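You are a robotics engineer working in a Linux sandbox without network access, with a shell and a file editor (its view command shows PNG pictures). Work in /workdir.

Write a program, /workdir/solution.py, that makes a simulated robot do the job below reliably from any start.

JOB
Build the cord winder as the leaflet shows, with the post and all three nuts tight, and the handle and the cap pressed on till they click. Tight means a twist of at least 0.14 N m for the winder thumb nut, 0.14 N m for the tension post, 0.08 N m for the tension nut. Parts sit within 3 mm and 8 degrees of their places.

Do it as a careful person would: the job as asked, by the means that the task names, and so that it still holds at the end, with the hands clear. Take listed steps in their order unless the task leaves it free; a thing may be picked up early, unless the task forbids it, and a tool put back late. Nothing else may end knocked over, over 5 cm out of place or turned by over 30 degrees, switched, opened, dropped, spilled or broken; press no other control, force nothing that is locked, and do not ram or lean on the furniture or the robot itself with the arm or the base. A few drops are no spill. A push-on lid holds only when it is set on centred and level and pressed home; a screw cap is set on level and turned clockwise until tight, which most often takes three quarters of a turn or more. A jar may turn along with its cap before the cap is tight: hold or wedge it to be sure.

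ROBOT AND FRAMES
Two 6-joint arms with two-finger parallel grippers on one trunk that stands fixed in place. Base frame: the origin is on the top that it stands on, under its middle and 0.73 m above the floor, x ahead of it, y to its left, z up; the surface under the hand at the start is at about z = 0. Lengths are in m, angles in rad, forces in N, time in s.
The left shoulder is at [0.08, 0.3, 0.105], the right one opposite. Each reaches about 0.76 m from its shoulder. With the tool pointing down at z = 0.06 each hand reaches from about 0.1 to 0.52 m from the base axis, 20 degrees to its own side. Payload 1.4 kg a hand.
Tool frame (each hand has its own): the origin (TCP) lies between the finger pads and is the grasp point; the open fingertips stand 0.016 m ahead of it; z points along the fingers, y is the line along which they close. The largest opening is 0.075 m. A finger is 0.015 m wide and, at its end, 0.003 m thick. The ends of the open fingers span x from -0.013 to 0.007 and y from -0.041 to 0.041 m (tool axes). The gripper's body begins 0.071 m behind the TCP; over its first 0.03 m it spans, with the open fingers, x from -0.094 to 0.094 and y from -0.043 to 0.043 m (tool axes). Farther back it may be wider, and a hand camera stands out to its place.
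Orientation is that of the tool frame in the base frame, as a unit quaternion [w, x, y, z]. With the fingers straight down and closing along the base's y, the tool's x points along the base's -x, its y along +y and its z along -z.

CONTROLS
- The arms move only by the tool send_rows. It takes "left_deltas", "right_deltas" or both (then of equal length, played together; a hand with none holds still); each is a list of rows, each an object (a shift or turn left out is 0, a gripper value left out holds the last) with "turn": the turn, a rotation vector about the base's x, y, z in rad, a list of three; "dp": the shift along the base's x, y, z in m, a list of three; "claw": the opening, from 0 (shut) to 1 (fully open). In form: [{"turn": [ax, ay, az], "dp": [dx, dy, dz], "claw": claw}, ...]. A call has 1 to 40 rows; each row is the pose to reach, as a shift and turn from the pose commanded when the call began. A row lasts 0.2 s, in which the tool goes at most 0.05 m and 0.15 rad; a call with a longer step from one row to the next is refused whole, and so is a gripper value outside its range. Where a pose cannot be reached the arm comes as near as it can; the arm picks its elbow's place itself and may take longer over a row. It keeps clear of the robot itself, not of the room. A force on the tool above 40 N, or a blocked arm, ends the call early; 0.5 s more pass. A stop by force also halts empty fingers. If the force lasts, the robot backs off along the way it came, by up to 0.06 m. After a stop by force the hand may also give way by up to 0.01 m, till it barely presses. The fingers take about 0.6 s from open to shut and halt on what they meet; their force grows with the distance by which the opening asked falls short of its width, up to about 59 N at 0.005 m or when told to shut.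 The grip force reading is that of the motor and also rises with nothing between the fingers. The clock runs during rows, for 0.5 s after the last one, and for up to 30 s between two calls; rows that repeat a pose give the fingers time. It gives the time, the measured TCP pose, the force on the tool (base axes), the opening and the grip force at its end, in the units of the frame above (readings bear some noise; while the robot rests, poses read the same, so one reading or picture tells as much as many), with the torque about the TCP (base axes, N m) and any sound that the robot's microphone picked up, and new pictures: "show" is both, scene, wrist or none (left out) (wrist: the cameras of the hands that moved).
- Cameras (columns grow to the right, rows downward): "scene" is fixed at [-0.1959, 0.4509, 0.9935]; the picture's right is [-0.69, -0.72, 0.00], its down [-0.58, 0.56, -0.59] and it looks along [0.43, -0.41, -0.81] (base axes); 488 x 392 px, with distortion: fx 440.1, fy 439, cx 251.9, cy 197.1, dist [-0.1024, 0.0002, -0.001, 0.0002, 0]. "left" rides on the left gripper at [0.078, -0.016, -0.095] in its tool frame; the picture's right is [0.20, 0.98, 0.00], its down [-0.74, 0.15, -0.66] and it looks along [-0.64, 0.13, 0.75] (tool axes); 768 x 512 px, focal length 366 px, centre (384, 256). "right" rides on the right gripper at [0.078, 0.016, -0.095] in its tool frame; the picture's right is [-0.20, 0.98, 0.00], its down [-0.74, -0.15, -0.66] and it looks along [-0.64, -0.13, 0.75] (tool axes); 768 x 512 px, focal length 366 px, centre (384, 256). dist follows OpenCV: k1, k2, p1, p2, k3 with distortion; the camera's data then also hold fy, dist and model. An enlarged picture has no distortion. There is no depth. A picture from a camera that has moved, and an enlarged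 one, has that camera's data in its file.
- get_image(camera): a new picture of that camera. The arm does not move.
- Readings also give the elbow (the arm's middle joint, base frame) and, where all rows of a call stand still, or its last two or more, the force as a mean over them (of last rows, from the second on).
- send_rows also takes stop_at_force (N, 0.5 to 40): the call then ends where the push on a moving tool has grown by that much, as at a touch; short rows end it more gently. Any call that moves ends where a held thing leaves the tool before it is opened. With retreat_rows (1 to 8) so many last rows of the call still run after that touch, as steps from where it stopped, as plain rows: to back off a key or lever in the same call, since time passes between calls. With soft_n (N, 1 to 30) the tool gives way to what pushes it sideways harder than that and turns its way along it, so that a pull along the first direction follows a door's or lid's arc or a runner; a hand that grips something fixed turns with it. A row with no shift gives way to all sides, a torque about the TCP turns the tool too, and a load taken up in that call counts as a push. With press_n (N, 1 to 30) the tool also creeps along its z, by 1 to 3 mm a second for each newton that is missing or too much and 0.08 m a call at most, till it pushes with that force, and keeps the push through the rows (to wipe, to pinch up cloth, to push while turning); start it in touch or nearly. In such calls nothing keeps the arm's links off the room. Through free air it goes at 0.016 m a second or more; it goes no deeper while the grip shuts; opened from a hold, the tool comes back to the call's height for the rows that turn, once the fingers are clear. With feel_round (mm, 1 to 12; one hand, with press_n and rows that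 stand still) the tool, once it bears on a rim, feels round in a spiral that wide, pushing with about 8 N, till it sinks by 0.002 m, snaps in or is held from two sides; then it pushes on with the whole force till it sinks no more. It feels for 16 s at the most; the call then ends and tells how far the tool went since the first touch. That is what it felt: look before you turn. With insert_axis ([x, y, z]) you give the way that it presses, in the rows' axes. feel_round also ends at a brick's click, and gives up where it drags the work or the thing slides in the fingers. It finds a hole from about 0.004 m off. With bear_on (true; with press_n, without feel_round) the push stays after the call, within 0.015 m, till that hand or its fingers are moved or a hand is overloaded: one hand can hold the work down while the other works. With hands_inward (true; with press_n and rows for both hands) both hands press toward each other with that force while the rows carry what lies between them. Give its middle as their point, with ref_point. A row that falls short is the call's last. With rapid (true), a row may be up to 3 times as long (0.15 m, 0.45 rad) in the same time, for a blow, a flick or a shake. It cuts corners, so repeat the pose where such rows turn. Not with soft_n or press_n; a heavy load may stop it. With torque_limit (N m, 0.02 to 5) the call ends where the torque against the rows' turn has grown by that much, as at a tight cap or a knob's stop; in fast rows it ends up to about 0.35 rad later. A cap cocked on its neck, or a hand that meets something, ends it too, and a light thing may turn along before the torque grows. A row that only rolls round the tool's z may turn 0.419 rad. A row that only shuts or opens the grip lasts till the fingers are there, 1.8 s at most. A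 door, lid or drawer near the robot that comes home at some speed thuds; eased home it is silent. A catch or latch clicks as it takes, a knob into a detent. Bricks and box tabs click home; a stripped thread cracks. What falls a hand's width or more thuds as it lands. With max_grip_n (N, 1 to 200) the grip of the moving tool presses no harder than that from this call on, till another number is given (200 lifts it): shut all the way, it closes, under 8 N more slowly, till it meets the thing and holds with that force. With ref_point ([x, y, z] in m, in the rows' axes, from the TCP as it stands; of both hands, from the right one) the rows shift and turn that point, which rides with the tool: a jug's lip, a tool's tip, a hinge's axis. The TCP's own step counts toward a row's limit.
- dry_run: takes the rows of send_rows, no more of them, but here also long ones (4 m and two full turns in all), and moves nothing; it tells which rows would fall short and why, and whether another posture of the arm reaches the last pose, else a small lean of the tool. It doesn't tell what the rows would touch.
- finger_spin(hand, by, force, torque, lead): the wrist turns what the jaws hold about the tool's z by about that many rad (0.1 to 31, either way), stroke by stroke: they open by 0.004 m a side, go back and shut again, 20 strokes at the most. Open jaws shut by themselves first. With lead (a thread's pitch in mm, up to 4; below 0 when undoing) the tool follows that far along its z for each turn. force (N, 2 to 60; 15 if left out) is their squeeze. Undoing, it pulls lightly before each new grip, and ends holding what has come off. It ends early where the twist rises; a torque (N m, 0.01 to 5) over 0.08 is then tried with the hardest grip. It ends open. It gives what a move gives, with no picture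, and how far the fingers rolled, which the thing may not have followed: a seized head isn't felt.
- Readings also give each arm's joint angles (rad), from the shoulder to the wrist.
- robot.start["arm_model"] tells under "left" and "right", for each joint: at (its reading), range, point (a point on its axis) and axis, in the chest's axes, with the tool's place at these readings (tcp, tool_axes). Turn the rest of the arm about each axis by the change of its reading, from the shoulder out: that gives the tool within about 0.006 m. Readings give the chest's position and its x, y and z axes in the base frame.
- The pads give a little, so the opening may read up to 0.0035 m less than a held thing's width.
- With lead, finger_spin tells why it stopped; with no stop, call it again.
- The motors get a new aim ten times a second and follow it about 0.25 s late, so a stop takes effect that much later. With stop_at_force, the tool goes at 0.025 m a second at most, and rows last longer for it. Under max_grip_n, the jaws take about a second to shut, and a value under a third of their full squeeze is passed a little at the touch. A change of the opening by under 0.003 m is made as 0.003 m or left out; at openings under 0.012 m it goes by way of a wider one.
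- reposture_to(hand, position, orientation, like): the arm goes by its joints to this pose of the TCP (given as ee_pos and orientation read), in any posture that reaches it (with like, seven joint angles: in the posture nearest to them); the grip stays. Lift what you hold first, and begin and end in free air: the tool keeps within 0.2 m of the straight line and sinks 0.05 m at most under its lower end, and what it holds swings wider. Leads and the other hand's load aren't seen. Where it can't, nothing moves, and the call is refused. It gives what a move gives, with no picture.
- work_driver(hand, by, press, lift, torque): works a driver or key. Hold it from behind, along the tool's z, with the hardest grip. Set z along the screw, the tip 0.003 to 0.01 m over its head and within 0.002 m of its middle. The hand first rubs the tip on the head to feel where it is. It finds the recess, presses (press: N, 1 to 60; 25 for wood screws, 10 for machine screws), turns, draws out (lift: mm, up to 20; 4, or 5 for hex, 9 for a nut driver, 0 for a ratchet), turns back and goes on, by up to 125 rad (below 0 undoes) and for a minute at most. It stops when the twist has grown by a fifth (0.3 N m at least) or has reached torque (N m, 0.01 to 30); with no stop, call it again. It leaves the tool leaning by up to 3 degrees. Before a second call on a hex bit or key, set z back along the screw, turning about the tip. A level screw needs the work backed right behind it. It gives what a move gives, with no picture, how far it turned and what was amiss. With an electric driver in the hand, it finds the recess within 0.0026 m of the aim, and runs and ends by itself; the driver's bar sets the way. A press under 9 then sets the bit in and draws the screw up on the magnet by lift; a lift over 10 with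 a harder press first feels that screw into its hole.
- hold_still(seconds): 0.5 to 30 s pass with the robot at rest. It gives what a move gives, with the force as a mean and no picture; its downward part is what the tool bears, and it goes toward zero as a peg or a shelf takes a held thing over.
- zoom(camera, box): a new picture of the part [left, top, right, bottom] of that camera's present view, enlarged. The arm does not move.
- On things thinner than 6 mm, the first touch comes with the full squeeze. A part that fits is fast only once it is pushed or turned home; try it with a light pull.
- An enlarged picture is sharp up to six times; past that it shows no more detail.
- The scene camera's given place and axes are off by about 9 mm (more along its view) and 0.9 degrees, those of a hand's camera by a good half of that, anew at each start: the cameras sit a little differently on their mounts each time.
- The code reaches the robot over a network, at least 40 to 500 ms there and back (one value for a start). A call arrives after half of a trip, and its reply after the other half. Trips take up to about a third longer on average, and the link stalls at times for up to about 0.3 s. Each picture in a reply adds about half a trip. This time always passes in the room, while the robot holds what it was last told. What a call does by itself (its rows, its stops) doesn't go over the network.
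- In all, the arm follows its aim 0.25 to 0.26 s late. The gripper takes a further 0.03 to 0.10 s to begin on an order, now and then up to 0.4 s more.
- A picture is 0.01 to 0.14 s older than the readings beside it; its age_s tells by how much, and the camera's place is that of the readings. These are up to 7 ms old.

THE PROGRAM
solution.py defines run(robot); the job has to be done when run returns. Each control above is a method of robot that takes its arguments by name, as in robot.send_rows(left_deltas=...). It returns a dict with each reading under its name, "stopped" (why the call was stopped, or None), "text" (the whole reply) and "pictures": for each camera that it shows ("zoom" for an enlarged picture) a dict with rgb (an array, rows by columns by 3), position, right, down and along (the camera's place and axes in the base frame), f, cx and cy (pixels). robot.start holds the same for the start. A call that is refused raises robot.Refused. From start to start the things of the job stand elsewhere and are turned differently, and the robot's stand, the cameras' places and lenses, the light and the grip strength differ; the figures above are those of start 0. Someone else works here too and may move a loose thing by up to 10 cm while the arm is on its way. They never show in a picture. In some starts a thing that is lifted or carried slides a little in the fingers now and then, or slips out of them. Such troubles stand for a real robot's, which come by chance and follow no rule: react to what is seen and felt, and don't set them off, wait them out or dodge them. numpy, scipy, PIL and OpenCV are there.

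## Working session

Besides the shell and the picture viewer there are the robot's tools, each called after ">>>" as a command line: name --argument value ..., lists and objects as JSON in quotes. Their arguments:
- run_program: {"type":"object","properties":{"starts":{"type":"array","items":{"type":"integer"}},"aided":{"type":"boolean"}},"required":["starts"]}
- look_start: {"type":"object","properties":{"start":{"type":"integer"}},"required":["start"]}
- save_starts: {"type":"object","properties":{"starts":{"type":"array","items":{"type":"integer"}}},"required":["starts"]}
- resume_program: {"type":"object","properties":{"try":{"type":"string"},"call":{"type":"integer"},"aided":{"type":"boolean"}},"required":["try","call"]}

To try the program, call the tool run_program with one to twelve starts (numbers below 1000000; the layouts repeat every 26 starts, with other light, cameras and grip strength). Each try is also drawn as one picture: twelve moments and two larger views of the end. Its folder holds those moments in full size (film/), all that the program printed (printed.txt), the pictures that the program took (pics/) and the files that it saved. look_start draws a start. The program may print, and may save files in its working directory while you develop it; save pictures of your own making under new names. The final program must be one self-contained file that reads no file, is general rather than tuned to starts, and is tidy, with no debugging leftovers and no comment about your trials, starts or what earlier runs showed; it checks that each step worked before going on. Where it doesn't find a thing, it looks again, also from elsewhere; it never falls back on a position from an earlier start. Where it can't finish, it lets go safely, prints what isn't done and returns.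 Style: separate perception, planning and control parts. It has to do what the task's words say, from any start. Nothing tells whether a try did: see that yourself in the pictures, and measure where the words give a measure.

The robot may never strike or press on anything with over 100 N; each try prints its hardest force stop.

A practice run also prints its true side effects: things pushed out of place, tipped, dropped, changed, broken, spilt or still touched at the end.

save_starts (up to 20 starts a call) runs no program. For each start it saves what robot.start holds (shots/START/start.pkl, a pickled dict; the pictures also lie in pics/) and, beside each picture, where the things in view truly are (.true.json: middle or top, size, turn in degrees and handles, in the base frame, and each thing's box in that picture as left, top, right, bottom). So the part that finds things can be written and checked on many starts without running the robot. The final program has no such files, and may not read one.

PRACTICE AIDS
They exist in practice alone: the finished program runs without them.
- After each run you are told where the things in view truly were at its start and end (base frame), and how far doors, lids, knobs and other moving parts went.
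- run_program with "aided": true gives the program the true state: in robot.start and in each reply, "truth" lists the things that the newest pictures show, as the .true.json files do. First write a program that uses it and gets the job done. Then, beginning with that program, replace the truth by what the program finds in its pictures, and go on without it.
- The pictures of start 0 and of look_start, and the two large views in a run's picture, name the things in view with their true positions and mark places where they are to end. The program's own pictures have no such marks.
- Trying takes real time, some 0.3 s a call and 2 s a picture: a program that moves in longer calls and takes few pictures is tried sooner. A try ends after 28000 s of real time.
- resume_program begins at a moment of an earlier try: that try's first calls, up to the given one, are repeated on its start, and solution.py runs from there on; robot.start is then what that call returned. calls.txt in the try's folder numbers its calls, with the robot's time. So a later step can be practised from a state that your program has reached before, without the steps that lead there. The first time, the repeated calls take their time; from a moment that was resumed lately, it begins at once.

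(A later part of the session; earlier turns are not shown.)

>>> run_program --starts '[13,14,15,16,17,18,19,20,21,22,23,24]'

```text
start 13: the program ran to its end; ended at 1145 s after 378 calls; force stops 0; side effects: none; picture: runs/021_start13/film.png
truly, at the start (base frame, m): crank wheel middle [0.188, 0.115, 0.031], turned 51.0 degrees; idler gear middle [0.128, -0.136, 0.01], turned -137.0 degrees; reel pinion middle [0.33, 0.062, 0.035], turned 156.0 degrees; drive flange middle [0.278, -0.216, 0.006], turned -156.0 degrees; reel core middle [0.565, -0.296, 0.034], turned 131.0 degrees; top flange middle [0.756, -0.272, 0.006], turned 130.0 degrees; tension disc middle [0.422, -0.334, 0.02], turned -41.0 degrees; tension disc middle [0.471, -0.377, 0.023], turned -41.0 degrees; tension spring middle [0.733, -0.349, 0.007], turned 148.0 degrees; cord guide middle [0.594, -0.331, 0.041], turned -41.0 degrees; idler cap middle [0.455, -0.034, 0.006], turned 119.0 degrees; crank handle middle [-0.001, 0.107, 0.009], turned -99.0 degrees; winder thumb nut middle [0.422, -0.073, 0.007], turned 93.0 degrees; tension post middle [0.375, -0.176, 0.023], turned -112.0 degrees; tension nut middle [0.531, -0.143, 0.007], turned -9.0 degrees; winder parts board middle [0.489, -0.338, 0.013], turned -41.0 degrees
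truly, at the end (base frame, m): crank wheel middle [0.278, -0.025, 0.047], turned -38.0 degrees; idler gear middle [0.329, -0.075, 0.026], turned 7.0 degrees; reel pinion middle [0.358, -0.103, 0.051], turned 92.0 degrees; drive flange middle [0.278, -0.216, 0.006], turned -156.0 degrees; reel core middle [0.565, -0.296, 0.034], turned 131.0 degrees; top flange middle [0.756, -0.272, 0.006], turned 130.0 degrees; tension disc middle [0.422, -0.334, 0.02], turned -41.0 degrees; tension spring middle [0.733, -0.349, 0.007], turned 148.0 degrees; cord guide middle [0.594, -0.331, 0.041], turned -41.0 degrees; idler cap middle [0.455, -0.037, 0.006], turned 113.0 degrees; crank handle middle [-0.001, 0.107, 0.009], turned -99.0 degrees; winder thumb nut middle [0.422, -0.073, 0.007], turned 93.0 degrees; tension post middle [0.295, -0.421, 0.009], turned 119.0 degrees; tension nut middle [0.531, -0.143, 0.007], turned -9.0 degrees; winder parts board middle [0.489, -0.338, 0.013], turned -41.0 degrees; cord winder leaflet middle [0.464, 0.073, 0.133], turned -22.0 degrees
Trying again, as the crank handle cannot be taken as it lies
Trying again, as the crank handle cannot be taken as it lies
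Trying again, as the crank handle cannot be taken as it lies
Trying again, as the crank handle cannot be taken as it lies
Trying again, as the crank handle cannot be taken as it lies
Trying again, as the crank handle cannot be taken as it lies
Trying again, as the crank handle cannot be taken as it lies
Trying again, as the crank handle cannot be taken as it lies
Trying again, as the crank handle cannot be taken as it lies
Trying again, as the crank handle cannot be taken as it lies
Trying again, as the crank handle cannot be taken as it lies
Trying again, as the crank handle cannot be taken as it lies
Trying again, as the crank handle cannot be taken as it lies
Trying again, as the crank handle cannot be taken as it lies
Trying again, as the crank handle cannot be taken as it lies
Trying again, as the crank handle cannot be taken as it lies
Trying again, as the crank handle cannot be taken as it lies
Trying again, as the crank handle cannot be taken as it lies
Not done: crank handle, idler cap, thumb nut on the crank wheel, drive flange, reel core, top flange, thumb nut on the reel, tension post, lower tension disc, upper tension disc, tension spring, cord guide, tension nut

start 14: the program ran to its end; ended at 1959 s after 1141 calls; force stops 0; side effects: none; picture: runs/021_start14/film.png
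truly, at the start (base frame, m): crank wheel middle [0.1, -0.159, 0.031], turned -160.0 degrees; idler gear middle [0.485, 0.021, 0.01], turned 10.0 degrees; reel pinion middle [0.434, -0.236, 0.035], turned 50.0 degrees; drive flange middle [0.433, -0.396, 0.006], turned -14.0 degrees; reel core middle [0.202, -0.264, 0.022], turned 11.0 degrees; top flange middle [0.325, -0.42, 0.009], turned -12.0 degrees; tension disc middle [0.304, -0.495, 0.02], turned -90.0 degrees; tension disc middle [0.304, -0.56, 0.023], turned -90.0 degrees; tension spring middle [0.211, -0.478, 0.007], turned -146.0 degrees; cord guide middle [0.42, -0.622, 0.041], turned -90.0 degrees; winder thumb nut middle [0.291, -0.229, 0.021], turned 102.0 degrees; idler cap middle [0.322, -0.057, 0.006], turned 29.0 degrees; crank handle middle [0.385, -0.019, 0.009], turned 3.0 degrees; winder thumb nut middle [0.258, -0.399, 0.007], turned -91.0 degrees; tension post middle [0.256, -0.533, 0.021], turned 40.0 degrees; tension nut middle [0.488, -0.607, 0.007], turned 127.0 degrees
truly, at the end (base frame, m): crank wheel middle [0.329, -0.165, 0.047], turned -87.0 degrees; idler gear middle [0.33, -0.236, 0.026], turned -101.0 degrees; drive flange middle [0.33, -0.275, 0.036], turned 31.0 degrees; reel core middle [0.33, -0.275, 0.058], turned 177.0 degrees; top flange middle [0.33, -0.275, 0.08], turned 25.0 degrees; tension disc middle [0.33, -0.338, 0.049], turned 105.0 degrees; tension disc middle [0.33, -0.338, 0.054], turned 105.0 degrees; tension spring middle [0.329, -0.338, 0.059], turned 170.0 degrees; cord guide middle [0.33, -0.382, 0.031], turned -90.0 degrees; winder thumb nut middle [0.33, -0.276, 0.094], turned -106.0 degrees; idler cap middle [0.33, -0.235, 0.042], turned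 4.0 degrees; crank handle middle [0.327, -0.125, 0.072], turned 150.0 degrees; winder thumb nut middle [0.33, -0.175, 0.062], turned 151.0 degrees; tension post middle [0.33, -0.338, 0.041], turned -126.0 degrees; tension nut middle [0.33, -0.338, 0.073], turned -158.0 degrees; winder parts board middle [0.345, -0.547, 0.013], turned -90.0 degrees
Trying again, as the idler gear does not go down
Trying again, as the idler gear does not go down
Trying again, as the idler gear does not go down
The cord winder is built.

start 15: the program ran to its end; ended at 2416 s after 1091 calls; force stops 0; side effects: none; picture: runs/021_start15/film.png
truly, at the start (base frame, m): idler gear middle [0.208, -0.206, 0.01], turned -88.0 degrees; reel pinion middle [0.22, -0.04, 0.035], turned 135.0 degrees; drive flange middle [0.158, -0.629, 0.006], turned -129.0 degrees; reel core middle [0.306, -0.249, 0.036], turned -38.0 degrees; top flange middle [0.518, -0.702, 0.006], turned 112.0 degrees; tension disc middle [0.327, -0.473, 0.02], turned -96.0 degrees; tension disc middle [0.32, -0.537, 0.023], turned -96.0 degrees; tension spring middle [0.184, -0.465, 0.007], turned 127.0 degrees; cord guide middle [0.43, -0.61, 0.041], turned -96.0 degrees; winder thumb nut middle [0.279, -0.68, 0.007], turned -4.0 degrees; idler cap middle [0.042, -0.097, 0.006], turned -50.0 degrees; crank handle middle [0.313, -0.029, 0.009], turned 107.0 degrees; winder thumb nut middle [0.443, -0.393, 0.007], turned -131.0 degrees; tension post middle [0.329, -0.626, 0.017], turned -62.0 degrees; tension nut middle [0.335, -0.339, 0.021], turned -127.0 degrees; winder parts board middle [0.362, -0.529, 0.013], turned -96.0 degrees
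truly, at the end (base frame, m): crank wheel middle [0.335, -0.166, 0.047], turned -120.0 degrees; idler gear middle [0.33, -0.236, 0.026], turned 51.0 degrees; reel pinion middle [0.33, -0.276, 0.051], turned 79.0 degrees; drive flange middle [0.33, -0.276, 0.036], turned -42.0 degrees; reel core middle [0.33, -0.276, 0.058], turned -25.0 degrees; top flange middle [0.33, -0.276, 0.08], turned -166.0 degrees; tension disc middle [0.33, -0.338, 0.049], turned -75.0 degrees; tension disc middle [0.33, -0.338, 0.054], turned -16.0 degrees; tension spring middle [0.33, -0.338, 0.059], turned -112.0 degrees; cord guide middle [0.33, -0.382, 0.031], turned -90.0 degrees; winder thumb nut middle [0.33, -0.175, 0.062], turned 72.0 degrees; idler cap middle [0.33, -0.235, 0.042], turned 47.0 degrees; crank handle middle [0.355, -0.132, 0.072], turned 148.0 degrees; winder thumb nut middle [0.33, -0.276, 0.094], turned -23.0 degrees; tension post middle [0.33, -0.338, 0.041], turned -115.0 degrees; tension nut middle [0.33, -0.338, 0.073], turned -164.0 degrees
Trying again, as the tension nut is not where it was
The cord winder is built.

start 16: the program ran to its end; ended at 1768 s after 694 calls; force stops 0; side effects: none; picture: runs/021_start16/film.png
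truly, at the start (base frame, m): crank wheel middle [0.434, -0.03, 0.031], turned 138.0 degrees; idler gear middle [0.085, -0.103, 0.01], turned -55.0 degrees; reel pinion middle [0.263, 0.106, 0.035], turned 72.0 degrees; drive flange middle [0.656, -0.144, 0.006], turned -122.0 degrees; reel core middle [0.4, -0.246, 0.022], turned -88.0 degrees; top flange middle [0.778, -0.294, 0.006], turned 124.0 degrees; tension disc middle [0.479, -0.325, 0.02], turned -55.0 degrees; tension disc middle [0.517, -0.378, 0.023], turned -55.0 degrees; cord guide middle [0.647, -0.361, 0.041], turned -55.0 degrees; winder thumb nut middle [0.571, -0.364, 0.019], turned 64.0 degrees; idler cap middle [0.124, 0.16, 0.006], turned -19.0 degrees; crank handle middle [0.252, -0.235, 0.009], turned 50.0 degrees; winder thumb nut middle [0.499, -0.171, 0.007], turned -37.0 degrees; tension post middle [0.52, -0.1, 0.009], turned -89.0 degrees; tension nut middle [0.48, -0.408, 0.019], turned -179.0 degrees; winder parts board middle [0.543, -0.344, 0.013], turned -55.0 degrees
truly, at the end (base frame, m): crank wheel middle [0.276, -0.031, 0.047], turned -2.0 degrees; idler gear middle [0.329, -0.075, 0.026], turned 67.0 degrees; reel pinion middle [0.358, -0.103, 0.051], turned 51.0 degrees; drive flange middle [0.357, -0.103, 0.036], turned -68.0 degrees; reel core middle [0.357, -0.103, 0.058], turned -60.0 degrees; top flange middle [0.778, -0.294, 0.006], turned 124.0 degrees; tension disc middle [0.479, -0.325, 0.02], turned -55.0 degrees; tension disc middle [0.517, -0.378, 0.023], turned -55.0 degrees; tension spring middle [0.318, -0.307, 0.007], turned -134.0 degrees; cord guide middle [0.647, -0.361, 0.041], turned -55.0 degrees; winder thumb nut middle [0.286, -0.032,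 0.062], turned 123.0 degrees; idler cap middle [0.329, -0.075, 0.042], turned 169.0 degrees; crank handle middle [0.237, -0.03, 0.072], turned -62.0 degrees; winder thumb nut middle [0.499, -0.171, 0.007], turned -37.0 degrees; tension post middle [0.52, -0.1, 0.009], turned -89.0 degrees; tension nut middle [0.48, -0.408, 0.019], turned -179.0 degrees
Trying again, as the top flange cannot be taken as it lies
Trying again, as the top flange cannot be taken as it lies
Trying again, as the top flange cannot be taken as it lies
Trying again, as the top flange cannot be taken as it lies
Trying again, as the top flange cannot be taken as it lies
Trying again, as the top flange cannot be taken as it lies
Trying again, as the top flange cannot be taken as it lies
Trying again, as the top flange cannot be taken as it lies
Trying again, as the top flange cannot be taken as it lies
Trying again, as the top flange cannot be taken as it lies
Trying again, as the top flange cannot be taken as it lies
Trying again, as the top flange cannot be taken as it lies
Trying again, as the top flange cannot be taken as it lies
Trying again, as the top flange cannot be taken as it lies
Trying again, as the top flange cannot be taken as it lies
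Trying again, as the top flange cannot be taken as it lies
Trying again, as the top flange cannot be taken as it lies
Trying again, as the top flange cannot be taken as it lies
Not done: top flange, thumb nut on the reel, tension post, lower tension disc, upper tension disc, tension spring, cord guide, tension nut

start 17: the program ran to its end; ended at 2364 s after 1192 calls; force stops 0; side effects: none; picture: runs/021_start17/film.png
truly, at the start (base frame, m): crank wheel middle [0.186, -0.134, 0.031], turned -96.0 degrees; idler gear middle [0.033, 0.126, 0.01], turned -82.0 degrees; reel pinion middle [0.106, -0.067, 0.035], turned 51.0 degrees; drive flange middle [0.697, -0.336, 0.006], turned -117.0 degrees; reel core middle [0.409, -0.175, 0.036], turned 157.0 degrees; top flange middle [0.693, -0.162, 0.006], turned -119.0 degrees; tension disc middle [0.494, -0.276, 0.02], turned -45.0 degrees; tension disc middle [0.54, -0.322, 0.023], turned -45.0 degrees; cord guide middle [0.666, -0.284, 0.041], turned -45.0 degrees; winder thumb nut middle [0.375, -0.262, 0.007], turned -14.0 degrees; idler cap middle [0.203, 0.291, 0.006], turned 0.0 degrees; crank handle middle [0.152, 0.158, 0.009], turned 48.0 degrees; winder thumb nut middle [0.524, -0.076, 0.007], turned -39.0 degrees; tension nut middle [0.356, -0.315, 0.007], turned 22.0 degrees; winder parts board middle [0.56, -0.285, 0.013], turned -45.0 degrees; cord winder leaflet middle [0.534, 0.098, 0.133], turned -45.0 degrees
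truly, at the end (base frame, m): crank wheel middle [0.279, -0.024, 0.047], turned -45.0 degrees; idler gear middle [0.329, -0.074, 0.026], turned 74.0 degrees; reel pinion middle [0.358, -0.103, 0.051], turned 69.0 degrees; drive flange middle [0.358, -0.103, 0.036], turned -113.0 degrees; reel core middle [0.358, -0.103, 0.058], turned -165.0 degrees; top flange middle [0.358, -0.103, 0.08], turned -145.0 degrees; tension disc middle [0.402, -0.147, 0.049], turned 134.0 degrees; tension disc middle [0.402, -0.147, 0.054], turned 133.0 degrees; tension spring middle [0.403, -0.147, 0.059], turned 46.0 degrees; cord guide middle [0.433, -0.178, 0.031], turned -45.0 degrees; winder thumb nut middle [0.358, -0.103, 0.094], turned 24.0 degrees; idler cap middle [0.329, -0.075, 0.042], turned 0.0 degrees; tension post middle [0.402, -0.147, 0.041], turned -118.0 degrees; tension nut middle [0.402, -0.147, 0.073], turned 55.0 degrees; winder parts board middle [0.56, -0.285, 0.013], turned -45.0 degrees; cord winder leaflet middle [0.534, 0.099, 0.133], turned -44.0 degrees
Trying again, as the top flange cannot be taken as it lies
Trying again, as the top flange cannot be taken as it lies
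The cord winder is built.

start 18: the program ran to its end; ended at 2222 s after 1299 calls; force stops 0; side effects: none; picture: runs/021_start18/film.png
truly, at the start (base frame, m): crank wheel middle [0.353, 0.522, 0.031], turned 169.0 degrees; idler gear middle [0.167, 0.072, 0.01], turned -21.0 degrees; reel pinion middle [0.251, 0.303, 0.035], turned 67.0 degrees; drive flange middle [0.446, 0.003, 0.006], turned -141.0 degrees; reel core middle [0.43, -0.163, 0.034], turned -173.0 degrees; top flange middle [0.3, -0.344, 0.006], turned 42.0 degrees; tension disc middle [0.276, -0.094, 0.02], turned -90.0 degrees; tension disc middle [0.277, -0.159, 0.023], turned -90.0 degrees; cord guide middle [0.393, -0.22, 0.041], turned -90.0 degrees; winder thumb nut middle [0.467, 0.166, 0.007], turned -123.0 degrees; idler cap middle [0.099, 0.463, 0.006], turned 105.0 degrees; crank handle middle [0.432, 0.277, 0.009], turned -42.0 degrees; winder thumb nut middle [0.163, 0.155, 0.007], turned 175.0 degrees; tension post middle [0.175, -0.191, 0.009], turned -167.0 degrees; tension nut middle [0.453, -0.296, 0.007], turned -53.0 degrees; winder parts board middle [0.318, -0.146, 0.013], turned -90.0 degrees
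truly, at the end (base frame, m): crank wheel middle [0.329, 0.235, 0.047], turned -85.0 degrees; idler gear middle [0.33, 0.165, 0.026], turned 76.0 degrees; drive flange middle [0.33, 0.125, 0.036], turned 35.0 degrees; top flange middle [0.33, 0.125, 0.08], turned 85.0 degrees; tension disc middle [0.33, 0.062, 0.049], turned 91.0 degrees; tension disc middle [0.33, 0.062, 0.054], turned 72.0 degrees; tension spring middle [0.33, 0.061, 0.059], turned -70.0 degrees; cord guide middle [0.33, 0.018, 0.031], turned -90.0 degrees; winder thumb nut middle [0.33, 0.124, 0.094], turned 143.0 degrees; idler cap middle [0.33, 0.165, 0.042], turned 26.0 degrees; crank handle middle [0.325, 0.274, 0.072], turned 104.0 degrees; winder thumb nut middle [0.33, 0.225, 0.062], turned -173.0 degrees; tension post middle [0.33, 0.062, 0.041], turned 132.0 degrees; tension nut middle [0.33, 0.062, 0.073], turned -8.0 degrees; winder parts board middle [0.319, -0.147, 0.013], turned -90.0 degrees; cord winder leaflet middle [0.609, 0.116, 0.133], turned -92.0 degrees
Trying again, as the reel core is not where it was
Trying again, as the reel core is not where it was
Trying again, as the reel core is not where it was
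Trying again, as the reel core is not where it was
Trying again, as the tension post is not where it was
Trying again, as there is no room to turn the tension nut
The cord winder is built.

start 19: the program ran to its end; ended at 1867 s after 1021 calls; force stops 0; side effects: none; picture: runs/021_start19/film.png
truly, at the start (base frame, m): crank wheel middle [0.07, -0.097, 0.031], turned 62.0 degrees; idler gear middle [0.248, 0.084, 0.01], turned -150.0 degrees; reel pinion middle [0.189, -0.138, 0.035], turned -93.0 degrees; drive flange middle [0.417, -0.035, 0.006], turned 7.0 degrees; reel core middle [0.469, -0.196, 0.022], turned 135.0 degrees; top flange middle [0.268, -0.163, 0.006], turned -29.0 degrees; tension disc middle [0.515, -0.282, 0.02], turned -47.0 degrees; tension disc middle [0.559, -0.33, 0.023], turned -47.0 degrees; cord guide middle [0.686, -0.296, 0.041], turned -47.0 degrees; winder thumb nut middle [0.452, -0.101, 0.007], turned 2.0 degrees; idler cap middle [0.132, 0.178, 0.006], turned -85.0 degrees; crank handle middle [0.173, 0.019, 0.009], turned 89.0 degrees; winder thumb nut middle [0.475, -0.361, 0.009], turned -122.0 degrees; tension post middle [0.481, -0.091, 0.009], turned -11.0 degrees; tension nut middle [0.296, -0.236, 0.007], turned -174.0 degrees; winder parts board middle [0.581, -0.293, 0.013], turned -47.0 degrees
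truly, at the end (base frame, m): crank wheel middle [0.278, -0.026, 0.047], turned -37.0 degrees; idler gear middle [0.329, -0.075, 0.026], turned 27.0 degrees; reel pinion middle [0.357, -0.103, 0.051], turned -32.0 degrees; drive flange middle [0.357, -0.103, 0.036], turned -154.0 degrees; reel core middle [0.357, -0.103, 0.058], turned 138.0 degrees; top flange middle [0.357, -0.103, 0.08], turned 80.0 degrees; tension disc middle [0.402, -0.147, 0.049], turned -17.0 degrees; tension disc middle [0.402, -0.147, 0.054], turned -17.0 degrees; tension spring middle [0.402, -0.147, 0.059], turned 119.0 degrees; cord guide middle [0.433, -0.178, 0.031], turned -45.0 degrees; winder thumb nut middle [0.358, -0.103, 0.094], turned -127.0 degrees; idler cap middle [0.329, -0.075, 0.042], turned -45.0 degrees; crank handle middle [0.247, -0.002, 0.072], turned -180.0 degrees; winder thumb nut middle [0.286, -0.032, 0.062], turned -7.0 degrees; tension post middle [0.402, -0.147, 0.041], turned -102.0 degrees; tension nut middle [0.402, -0.147, 0.073], turned 23.0 degrees
Trying again, as the fingers met something over the thumb nut
The cord winder is built.

start 20: the program ran to its end; ended at 2198 s after 1113 calls; force stops 0; side effects: none; picture: runs/021_start20/film.png
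truly, at the start (base frame, m): crank wheel middle [0.372, 0.167, 0.031], turned -137.0 degrees; idler gear middle [0.185, -0.26, 0.01], turned 12.0 degrees; reel pinion middle [0.158, 0.192, 0.035], turned 54.0 degrees; drive flange middle [0.25, -0.103, 0.006], turned 143.0 degrees; reel core middle [0.179, -0.104, 0.022], turned -54.0 degrees; top flange middle [0.422, -0.312, 0.006], turned -82.0 degrees; tension disc middle [0.176, -0.53, 0.023], turned -66.0 degrees; idler cap middle [0.218, 0.119, 0.006], turned 172.0 degrees; crank handle middle [0.424, -0.101, 0.009], turned -175.0 degrees; winder thumb nut middle [0.456, -0.239, 0.007], turned 4.0 degrees; tension post middle [0.361, -0.539, 0.013], turned 28.0 degrees; tension nut middle [0.402, -0.57, 0.007], turned -138.0 degrees; cord winder leaflet middle [0.61, -0.099, 0.133], turned -90.0 degrees; winder parts board middle [0.208, -0.502, 0.013], turned -66.0 degrees; cord cone middle [0.65, -0.48, 0.083], turned -90.0 degrees; cord cone middle [0.64, -0.595, 0.083], turned -90.0 degrees
truly, at the end (base frame, m): crank wheel middle [0.33, -0.065, 0.047], turned -88.0 degrees; idler gear middle [0.33, -0.136, 0.026], turned 45.0 degrees; reel pinion middle [0.33, -0.176, 0.051], turned -32.0 degrees; drive flange middle [0.33, -0.176, 0.036], turned -92.0 degrees; reel core middle [0.33, -0.176, 0.058], turned -148.0 degrees; top flange middle [0.33, -0.177, 0.08], turned 84.0 degrees; tension disc middle [0.33, -0.238, 0.049], turned -150.0 degrees; tension disc middle [0.33, -0.238, 0.054], turned -31.0 degrees; tension spring middle [0.33, -0.237, 0.059], turned 23.0 degrees; cord guide middle [0.33, -0.282, 0.031], turned -90.0 degrees; winder thumb nut middle [0.33, -0.075, 0.062], turned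 -92.0 degrees; idler cap middle [0.33, -0.135, 0.042], turned -12.0 degrees; crank handle middle [0.328, -0.025, 0.072], turned -172.0 degrees; winder thumb nut middle [0.33, -0.176, 0.094], turned -17.0 degrees; tension post middle [0.33, -0.238, 0.041], turned -83.0 degrees; tension nut middle [0.33, -0.238, 0.073], turned 118.0 degrees
Trying again, as the right arm was stopped: stopped in row 6 (right hand): the held thing left the tool; the commanded pose is now the measured one
Trying again, as the tension post is not where it was
The cord winder is built.

start 21: the program ran to its end; ended at 1864 s after 1074 calls; force stops 0; side effects: none; picture: runs/021_start21/film.png
truly, at the start (base frame, m): crank wheel middle [0.238, 0.137, 0.031], turned 149.0 degrees; idler gear middle [0.403, 0.042, 0.01], turned 44.0 degrees; reel pinion middle [0.113, 0.021, 0.035], turned 142.0 degrees; drive flange middle [0.658, -0.414, 0.006], turned -18.0 degrees; reel core middle [0.33, -0.121, 0.036], turned -148.0 degrees; top flange middle [0.275, -0.188, 0.006], turned -42.0 degrees; tension disc middle [0.494, -0.276, 0.02], turned -45.0 degrees; tension disc middle [0.54, -0.322, 0.023], turned -45.0 degrees; tension spring middle [0.397, -0.323, 0.007], turned 111.0 degrees; cord guide middle [0.666, -0.284, 0.041], turned -45.0 degrees; winder thumb nut middle [0.454, -0.221, 0.007], turned -74.0 degrees; idler cap middle [0.069, 0.128, 0.006], turned -84.0 degrees; crank handle middle [0.231, -0.082, 0.009], turned -79.0 degrees; winder thumb nut middle [0.497, -0.419, 0.007], turned -175.0 degrees; tension post middle [0.375, -0.155, 0.023], turned -125.0 degrees; tension nut middle [0.695, -0.134, 0.007], turned -62.0 degrees
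truly, at the end (base frame, m): crank wheel middle [0.279, -0.025, 0.047], turned -44.0 degrees; idler gear middle [0.329, -0.074, 0.026], turned -110.0 degrees; reel pinion middle [0.357, -0.103, 0.051], turned 136.0 degrees; drive flange middle [0.357, -0.104, 0.036], turned 14.0 degrees; reel core middle [0.357, -0.104, 0.058], turned -25.0 degrees; top flange middle [0.357, -0.103, 0.08], turned 33.0 degrees; tension disc middle [0.402, -0.147, 0.049], turned -30.0 degrees; tension disc middle [0.402, -0.147, 0.054], turned -13.0 degrees; tension spring middle [0.401, -0.147, 0.059], turned 127.0 degrees; cord guide middle [0.433, -0.178, 0.031], turned -45.0 degrees; winder thumb nut middle [0.286, -0.032, 0.062], turned -53.0 degrees; idler cap middle [0.329, -0.075, 0.042], turned 60.0 degrees; crank handle middle [0.25, 0.002, 0.072], turned -174.0 degrees; winder thumb nut middle [0.358, -0.103, 0.094], turned 93.0 degrees; tension post middle [0.402, -0.147, 0.041], turned -71.0 degrees; tension nut middle [0.402, -0.147, 0.073], turned -80.0 degrees
The cord winder is built.

start 22: the program ran to its end; ended at 1218 s after 427 calls; force stops 0; side effects: none; picture: runs/021_start22/film.png
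truly, at the start (base frame, m): crank wheel middle [0.093, 0.092, 0.031], turned -167.0 degrees; idler gear middle [0.242, 0.055, 0.01], turned -134.0 degrees; reel pinion middle [0.269, 0.17, 0.035], turned 38.0 degrees; drive flange middle [0.491, -0.197, 0.006], turned -41.0 degrees; reel core middle [0.243, -0.285, 0.022], turned -78.0 degrees; top flange middle [0.242, -0.403, 0.006], turned 146.0 degrees; tension disc middle [0.497, -0.32, 0.02], turned -46.0 degrees; tension disc middle [0.542, -0.367, 0.023], turned -46.0 degrees; tension spring middle [0.453, -0.438, 0.007], turned -28.0 degrees; cord guide middle [0.668, -0.33, 0.041], turned -46.0 degrees; winder thumb nut middle [0.538, -0.534, 0.007], turned 7.0 degrees; idler cap middle [-0.067, -0.033, 0.006], turned 41.0 degrees; crank handle middle [0.323, -0.045, 0.009], turned -10.0 degrees; winder thumb nut middle [0.446, -0.284, 0.012], turned -136.0 degrees; tension post middle [0.288, -0.138, 0.023], turned 22.0 degrees; winder parts board middle [0.563, -0.329, 0.013], turned -46.0 degrees
truly, at the end (base frame, m): crank wheel middle [0.278, -0.096, 0.047], turned -39.0 degrees; idler gear middle [0.329, -0.145, 0.026], turned 29.0 degrees; reel pinion middle [0.358, -0.174, 0.051], turned -8.0 degrees; drive flange middle [0.491, -0.197, 0.006], turned -41.0 degrees; reel core middle [0.243, -0.285, 0.022], turned -78.0 degrees; top flange middle [0.242, -0.403, 0.006], turned 146.0 degrees; tension disc middle [0.497, -0.32, 0.02], turned -46.0 degrees; tension disc middle [0.542, -0.367, 0.023], turned -46.0 degrees; cord guide middle [0.668, -0.33, 0.041], turned -46.0 degrees; idler cap middle [-0.067, -0.033, 0.006], turned 41.0 degrees; crank handle middle [0.248, -0.072, 0.072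], turned -79.0 degrees; winder thumb nut middle [0.446, -0.284, 0.012], turned -136.0 degrees; tension post middle [0.321, -0.334, 0.009], turned 151.0 degrees; winder parts board middle [0.563, -0.329, 0.013], turned -46.0 degrees
Trying again, as the idler cap cannot be taken as it lies
Trying again, as the idler cap cannot be taken as it lies
Trying again, as the idler cap cannot be taken as it lies
Trying again, as the idler cap cannot be taken as it lies
Trying again, as the idler cap cannot be taken as it lies
Trying again, as the idler cap cannot be taken as it lies
Trying again, as the idler cap cannot be taken as it lies
Trying again, as the idler cap cannot be taken as it lies
Trying again, as the idler cap cannot be taken as it lies
Trying again, as the idler cap cannot be taken as it lies
Trying again, as the idler cap cannot be taken as it lies
Trying again, as the idler cap cannot be taken as it lies
Trying again, as the idler cap cannot be taken as it lies
Trying again, as the idler cap cannot be taken as it lies
Trying again, as the idler cap cannot be taken as it lies
Trying again, as the idler cap cannot be taken as it lies
Trying again, as the idler cap cannot be taken as it lies
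Trying again, as the idler cap cannot be taken as it lies
Not done: idler cap, thumb nut on the crank wheel, drive flange, reel core, top flange, thumb nut on the reel, tension post, lower tension disc, upper tension disc, tension spring, cord guide, tension nut

start 23: the program ran to its end; ended at 2368 s after 1015 calls; force stops 0; side effects: none; picture: runs/021_start23/film.png
truly, at the start (base frame, m): crank wheel middle [0.233, 0.147, 0.031], turned -179.0 degrees; idler gear middle [-0.001, 0.193, 0.01], turned 62.0 degrees; reel pinion middle [0.087, -0.096, 0.035], turned -92.0 degrees; drive flange middle [0.456, -0.078, 0.006], turned 129.0 degrees; reel core middle [0.24, -0.199, 0.022], turned 90.0 degrees; top flange middle [0.655, -0.434, 0.006], turned 105.0 degrees; tension disc middle [0.51, -0.258, 0.02], turned -45.0 degrees; tension disc middle [0.556, -0.304, 0.023], turned -45.0 degrees; tension spring middle [0.588, -0.392, 0.007], turned -125.0 degrees; cord guide middle [0.682, -0.267, 0.041], turned -45.0 degrees; winder thumb nut middle [0.393, -0.145, 0.021], turned 59.0 degrees; idler cap middle [0.314, 0.051, 0.006], turned -156.0 degrees; crank handle middle [0.102, -0.012, 0.009], turned 81.0 degrees; winder thumb nut middle [0.483, -0.136, 0.007], turned -56.0 degrees; tension post middle [0.576, -0.244, 0.021], turned -25.0 degrees; tension nut middle [0.711, -0.16, 0.007], turned -1.0 degrees
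truly, at the end (base frame, m): crank wheel middle [0.279, -0.025, 0.047], turned -41.0 degrees; idler gear middle [0.329, -0.074, 0.026], turned -75.0 degrees; reel pinion middle [0.358, -0.103, 0.051], turned 49.0 degrees; drive flange middle [0.358, -0.103, 0.036], turned 105.0 degrees; reel core middle [0.358, -0.103, 0.058], turned -75.0 degrees; top flange middle [0.358, -0.103, 0.08], turned 148.0 degrees; tension disc middle [0.402, -0.147, 0.049], turned -27.0 degrees; tension disc middle [0.402, -0.147, 0.054], turned -9.0 degrees; tension spring middle [0.588, -0.392, 0.007], turned -125.0 degrees; cord guide middle [0.682, -0.267, 0.041], turned -45.0 degrees; winder thumb nut middle [0.358, -0.103, 0.094], turned -79.0 degrees; idler cap middle [0.329, -0.075, 0.042], turned 23.0 degrees; crank handle middle [0.249, 0.001, 0.072], turned 171.0 degrees; winder thumb nut middle [0.286, -0.032, 0.062], turned 18.0 degrees; tension post middle [0.402, -0.147, 0.041], turned -83.0 degrees; tension nut middle [0.711, -0.16, 0.007], turned -1.0 degrees
Trying again, as the crank wheel is not where it was
Trying again, as the right arm was stopped: out of reach
Trying again, as the tension spring cannot be taken as it lies
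Trying again, as the tension spring cannot be taken as it lies
Trying again, as the tension spring cannot be taken as it lies
Trying again, as the tension spring cannot be taken as it lies
Trying again, as the tension spring cannot be taken as it lies
Trying again, as the tension spring cannot be taken as it lies
Trying again, as the tension spring cannot be taken as it lies
Trying again, as the tension spring cannot be taken as it lies
Trying again, as the tension spring cannot be taken as it lies
Trying again, as the tension spring cannot be taken as it lies
Trying again, as the tension spring cannot be taken as it lies
Trying again, as the tension spring cannot be taken as it lies
Trying again, as the tension spring cannot be taken as it lies
Trying again, as the tension spring cannot be taken as it lies
Trying again, as the tension spring cannot be taken as it lies
Trying again, as the tension spring cannot be taken as it lies
Trying again, as the tension spring cannot be taken as it lies
Trying again, as the tension spring cannot be taken as it lies
Not done: tension spring, cord guide, tension nut

start 24: the program ran to its end; ended at 1884 s after 1107 calls; force stops 0; side effects: none; picture: runs/021_start24/film.png
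truly, at the start (base frame, m): crank wheel middle [0.122, 0.119, 0.031], turned 163.0 degrees; idler gear middle [-0.032, 0.121, 0.01], turned -20.0 degrees; reel pinion middle [0.175, 0.002, 0.035], turned 66.0 degrees; drive flange middle [0.293, -0.146, 0.006], turned -31.0 degrees; reel core middle [0.371, -0.011, 0.022], turned 132.0 degrees; top flange middle [0.463, -0.064, 0.006], turned -166.0 degrees; tension disc middle [0.541, -0.302, 0.02], turned -37.0 degrees; tension disc middle [0.593, -0.341, 0.023], turned -37.0 degrees; tension spring middle [0.508, -0.183, 0.007], turned -178.0 degrees; cord guide middle [0.712, -0.286, 0.041], turned -37.0 degrees; winder thumb nut middle [0.541, -0.469, 0.007], turned 64.0 degrees; idler cap middle [0.044, -0.142, 0.006], turned -113.0 degrees; crank handle middle [0.243, 0.085, 0.009], turned -95.0 degrees; winder thumb nut middle [0.477, -0.429, 0.007], turned 93.0 degrees; tension post middle [0.423, -0.177, 0.023], turned 51.0 degrees; tension nut middle [0.527, -0.122, 0.007], turned -57.0 degrees
truly, at the end (base frame, m): crank wheel middle [0.278, -0.026, 0.047], turned -36.0 degrees; idler gear middle [0.329, -0.074, 0.026], turned 170.0 degrees; reel pinion middle [0.357, -0.103, 0.051], turned 29.0 degrees; drive flange middle [0.357, -0.104, 0.036], turned -31.0 degrees; reel core middle [0.357, -0.104, 0.058], turned 113.0 degrees; top flange middle [0.357, -0.104, 0.08], turned 162.0 degrees; tension disc middle [0.402, -0.147, 0.049], turned 138.0 degrees; tension disc middle [0.402, -0.147, 0.054], turned 1.0 degrees; tension spring middle [0.401, -0.147, 0.059], turned -45.0 degrees; cord guide middle [0.712, -0.286, 0.041], turned -37.0 degrees; winder thumb nut middle [0.286, -0.032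, 0.062], turned 148.0 degrees; idler cap middle [0.329, -0.075, 0.042], turned -6.0 degrees; crank handle middle [0.246, -0.003, 0.072], turned 37.0 degrees; winder thumb nut middle [0.358, -0.103, 0.094], turned -77.0 degrees; tension post middle [0.402, -0.147, 0.041], turned -84.0 degrees; tension nut middle [0.527, -0.122, 0.007], turned -57.0 degrees
Trying again, as there is no free way for the left arm
Trying again, as the fingers did not close on the tension spring
Trying again, as the cord guide cannot be taken as it lies
Trying again, as the cord guide cannot be taken as it lies
Trying again, as the cord guide cannot be taken as it lies
Trying again, as the cord guide cannot be taken as it lies
Trying again, as the cord guide cannot be taken as it lies
Trying again, as the cord guide cannot be taken as it lies
Trying again, as the cord guide cannot be taken as it lies
Trying again, as the cord guide cannot be taken as it lies
Trying again, as the cord guide cannot be taken as it lies
Trying again, as the cord guide cannot be taken as it lies
Trying again, as the cord guide cannot be taken as it lies
Trying again, as the cord guide cannot be taken as it lies
Trying again, as the cord guide cannot be taken as it lies
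Trying again, as the cord guide cannot be taken as it lies
Trying again, as the cord guide cannot be taken as it lies
Trying again, as the cord guide cannot be taken as it lies
Trying again, as the cord guide cannot be taken as it lies
Trying again, as the cord guide cannot be taken as it lies
Not done: cord guide, tension nut
```

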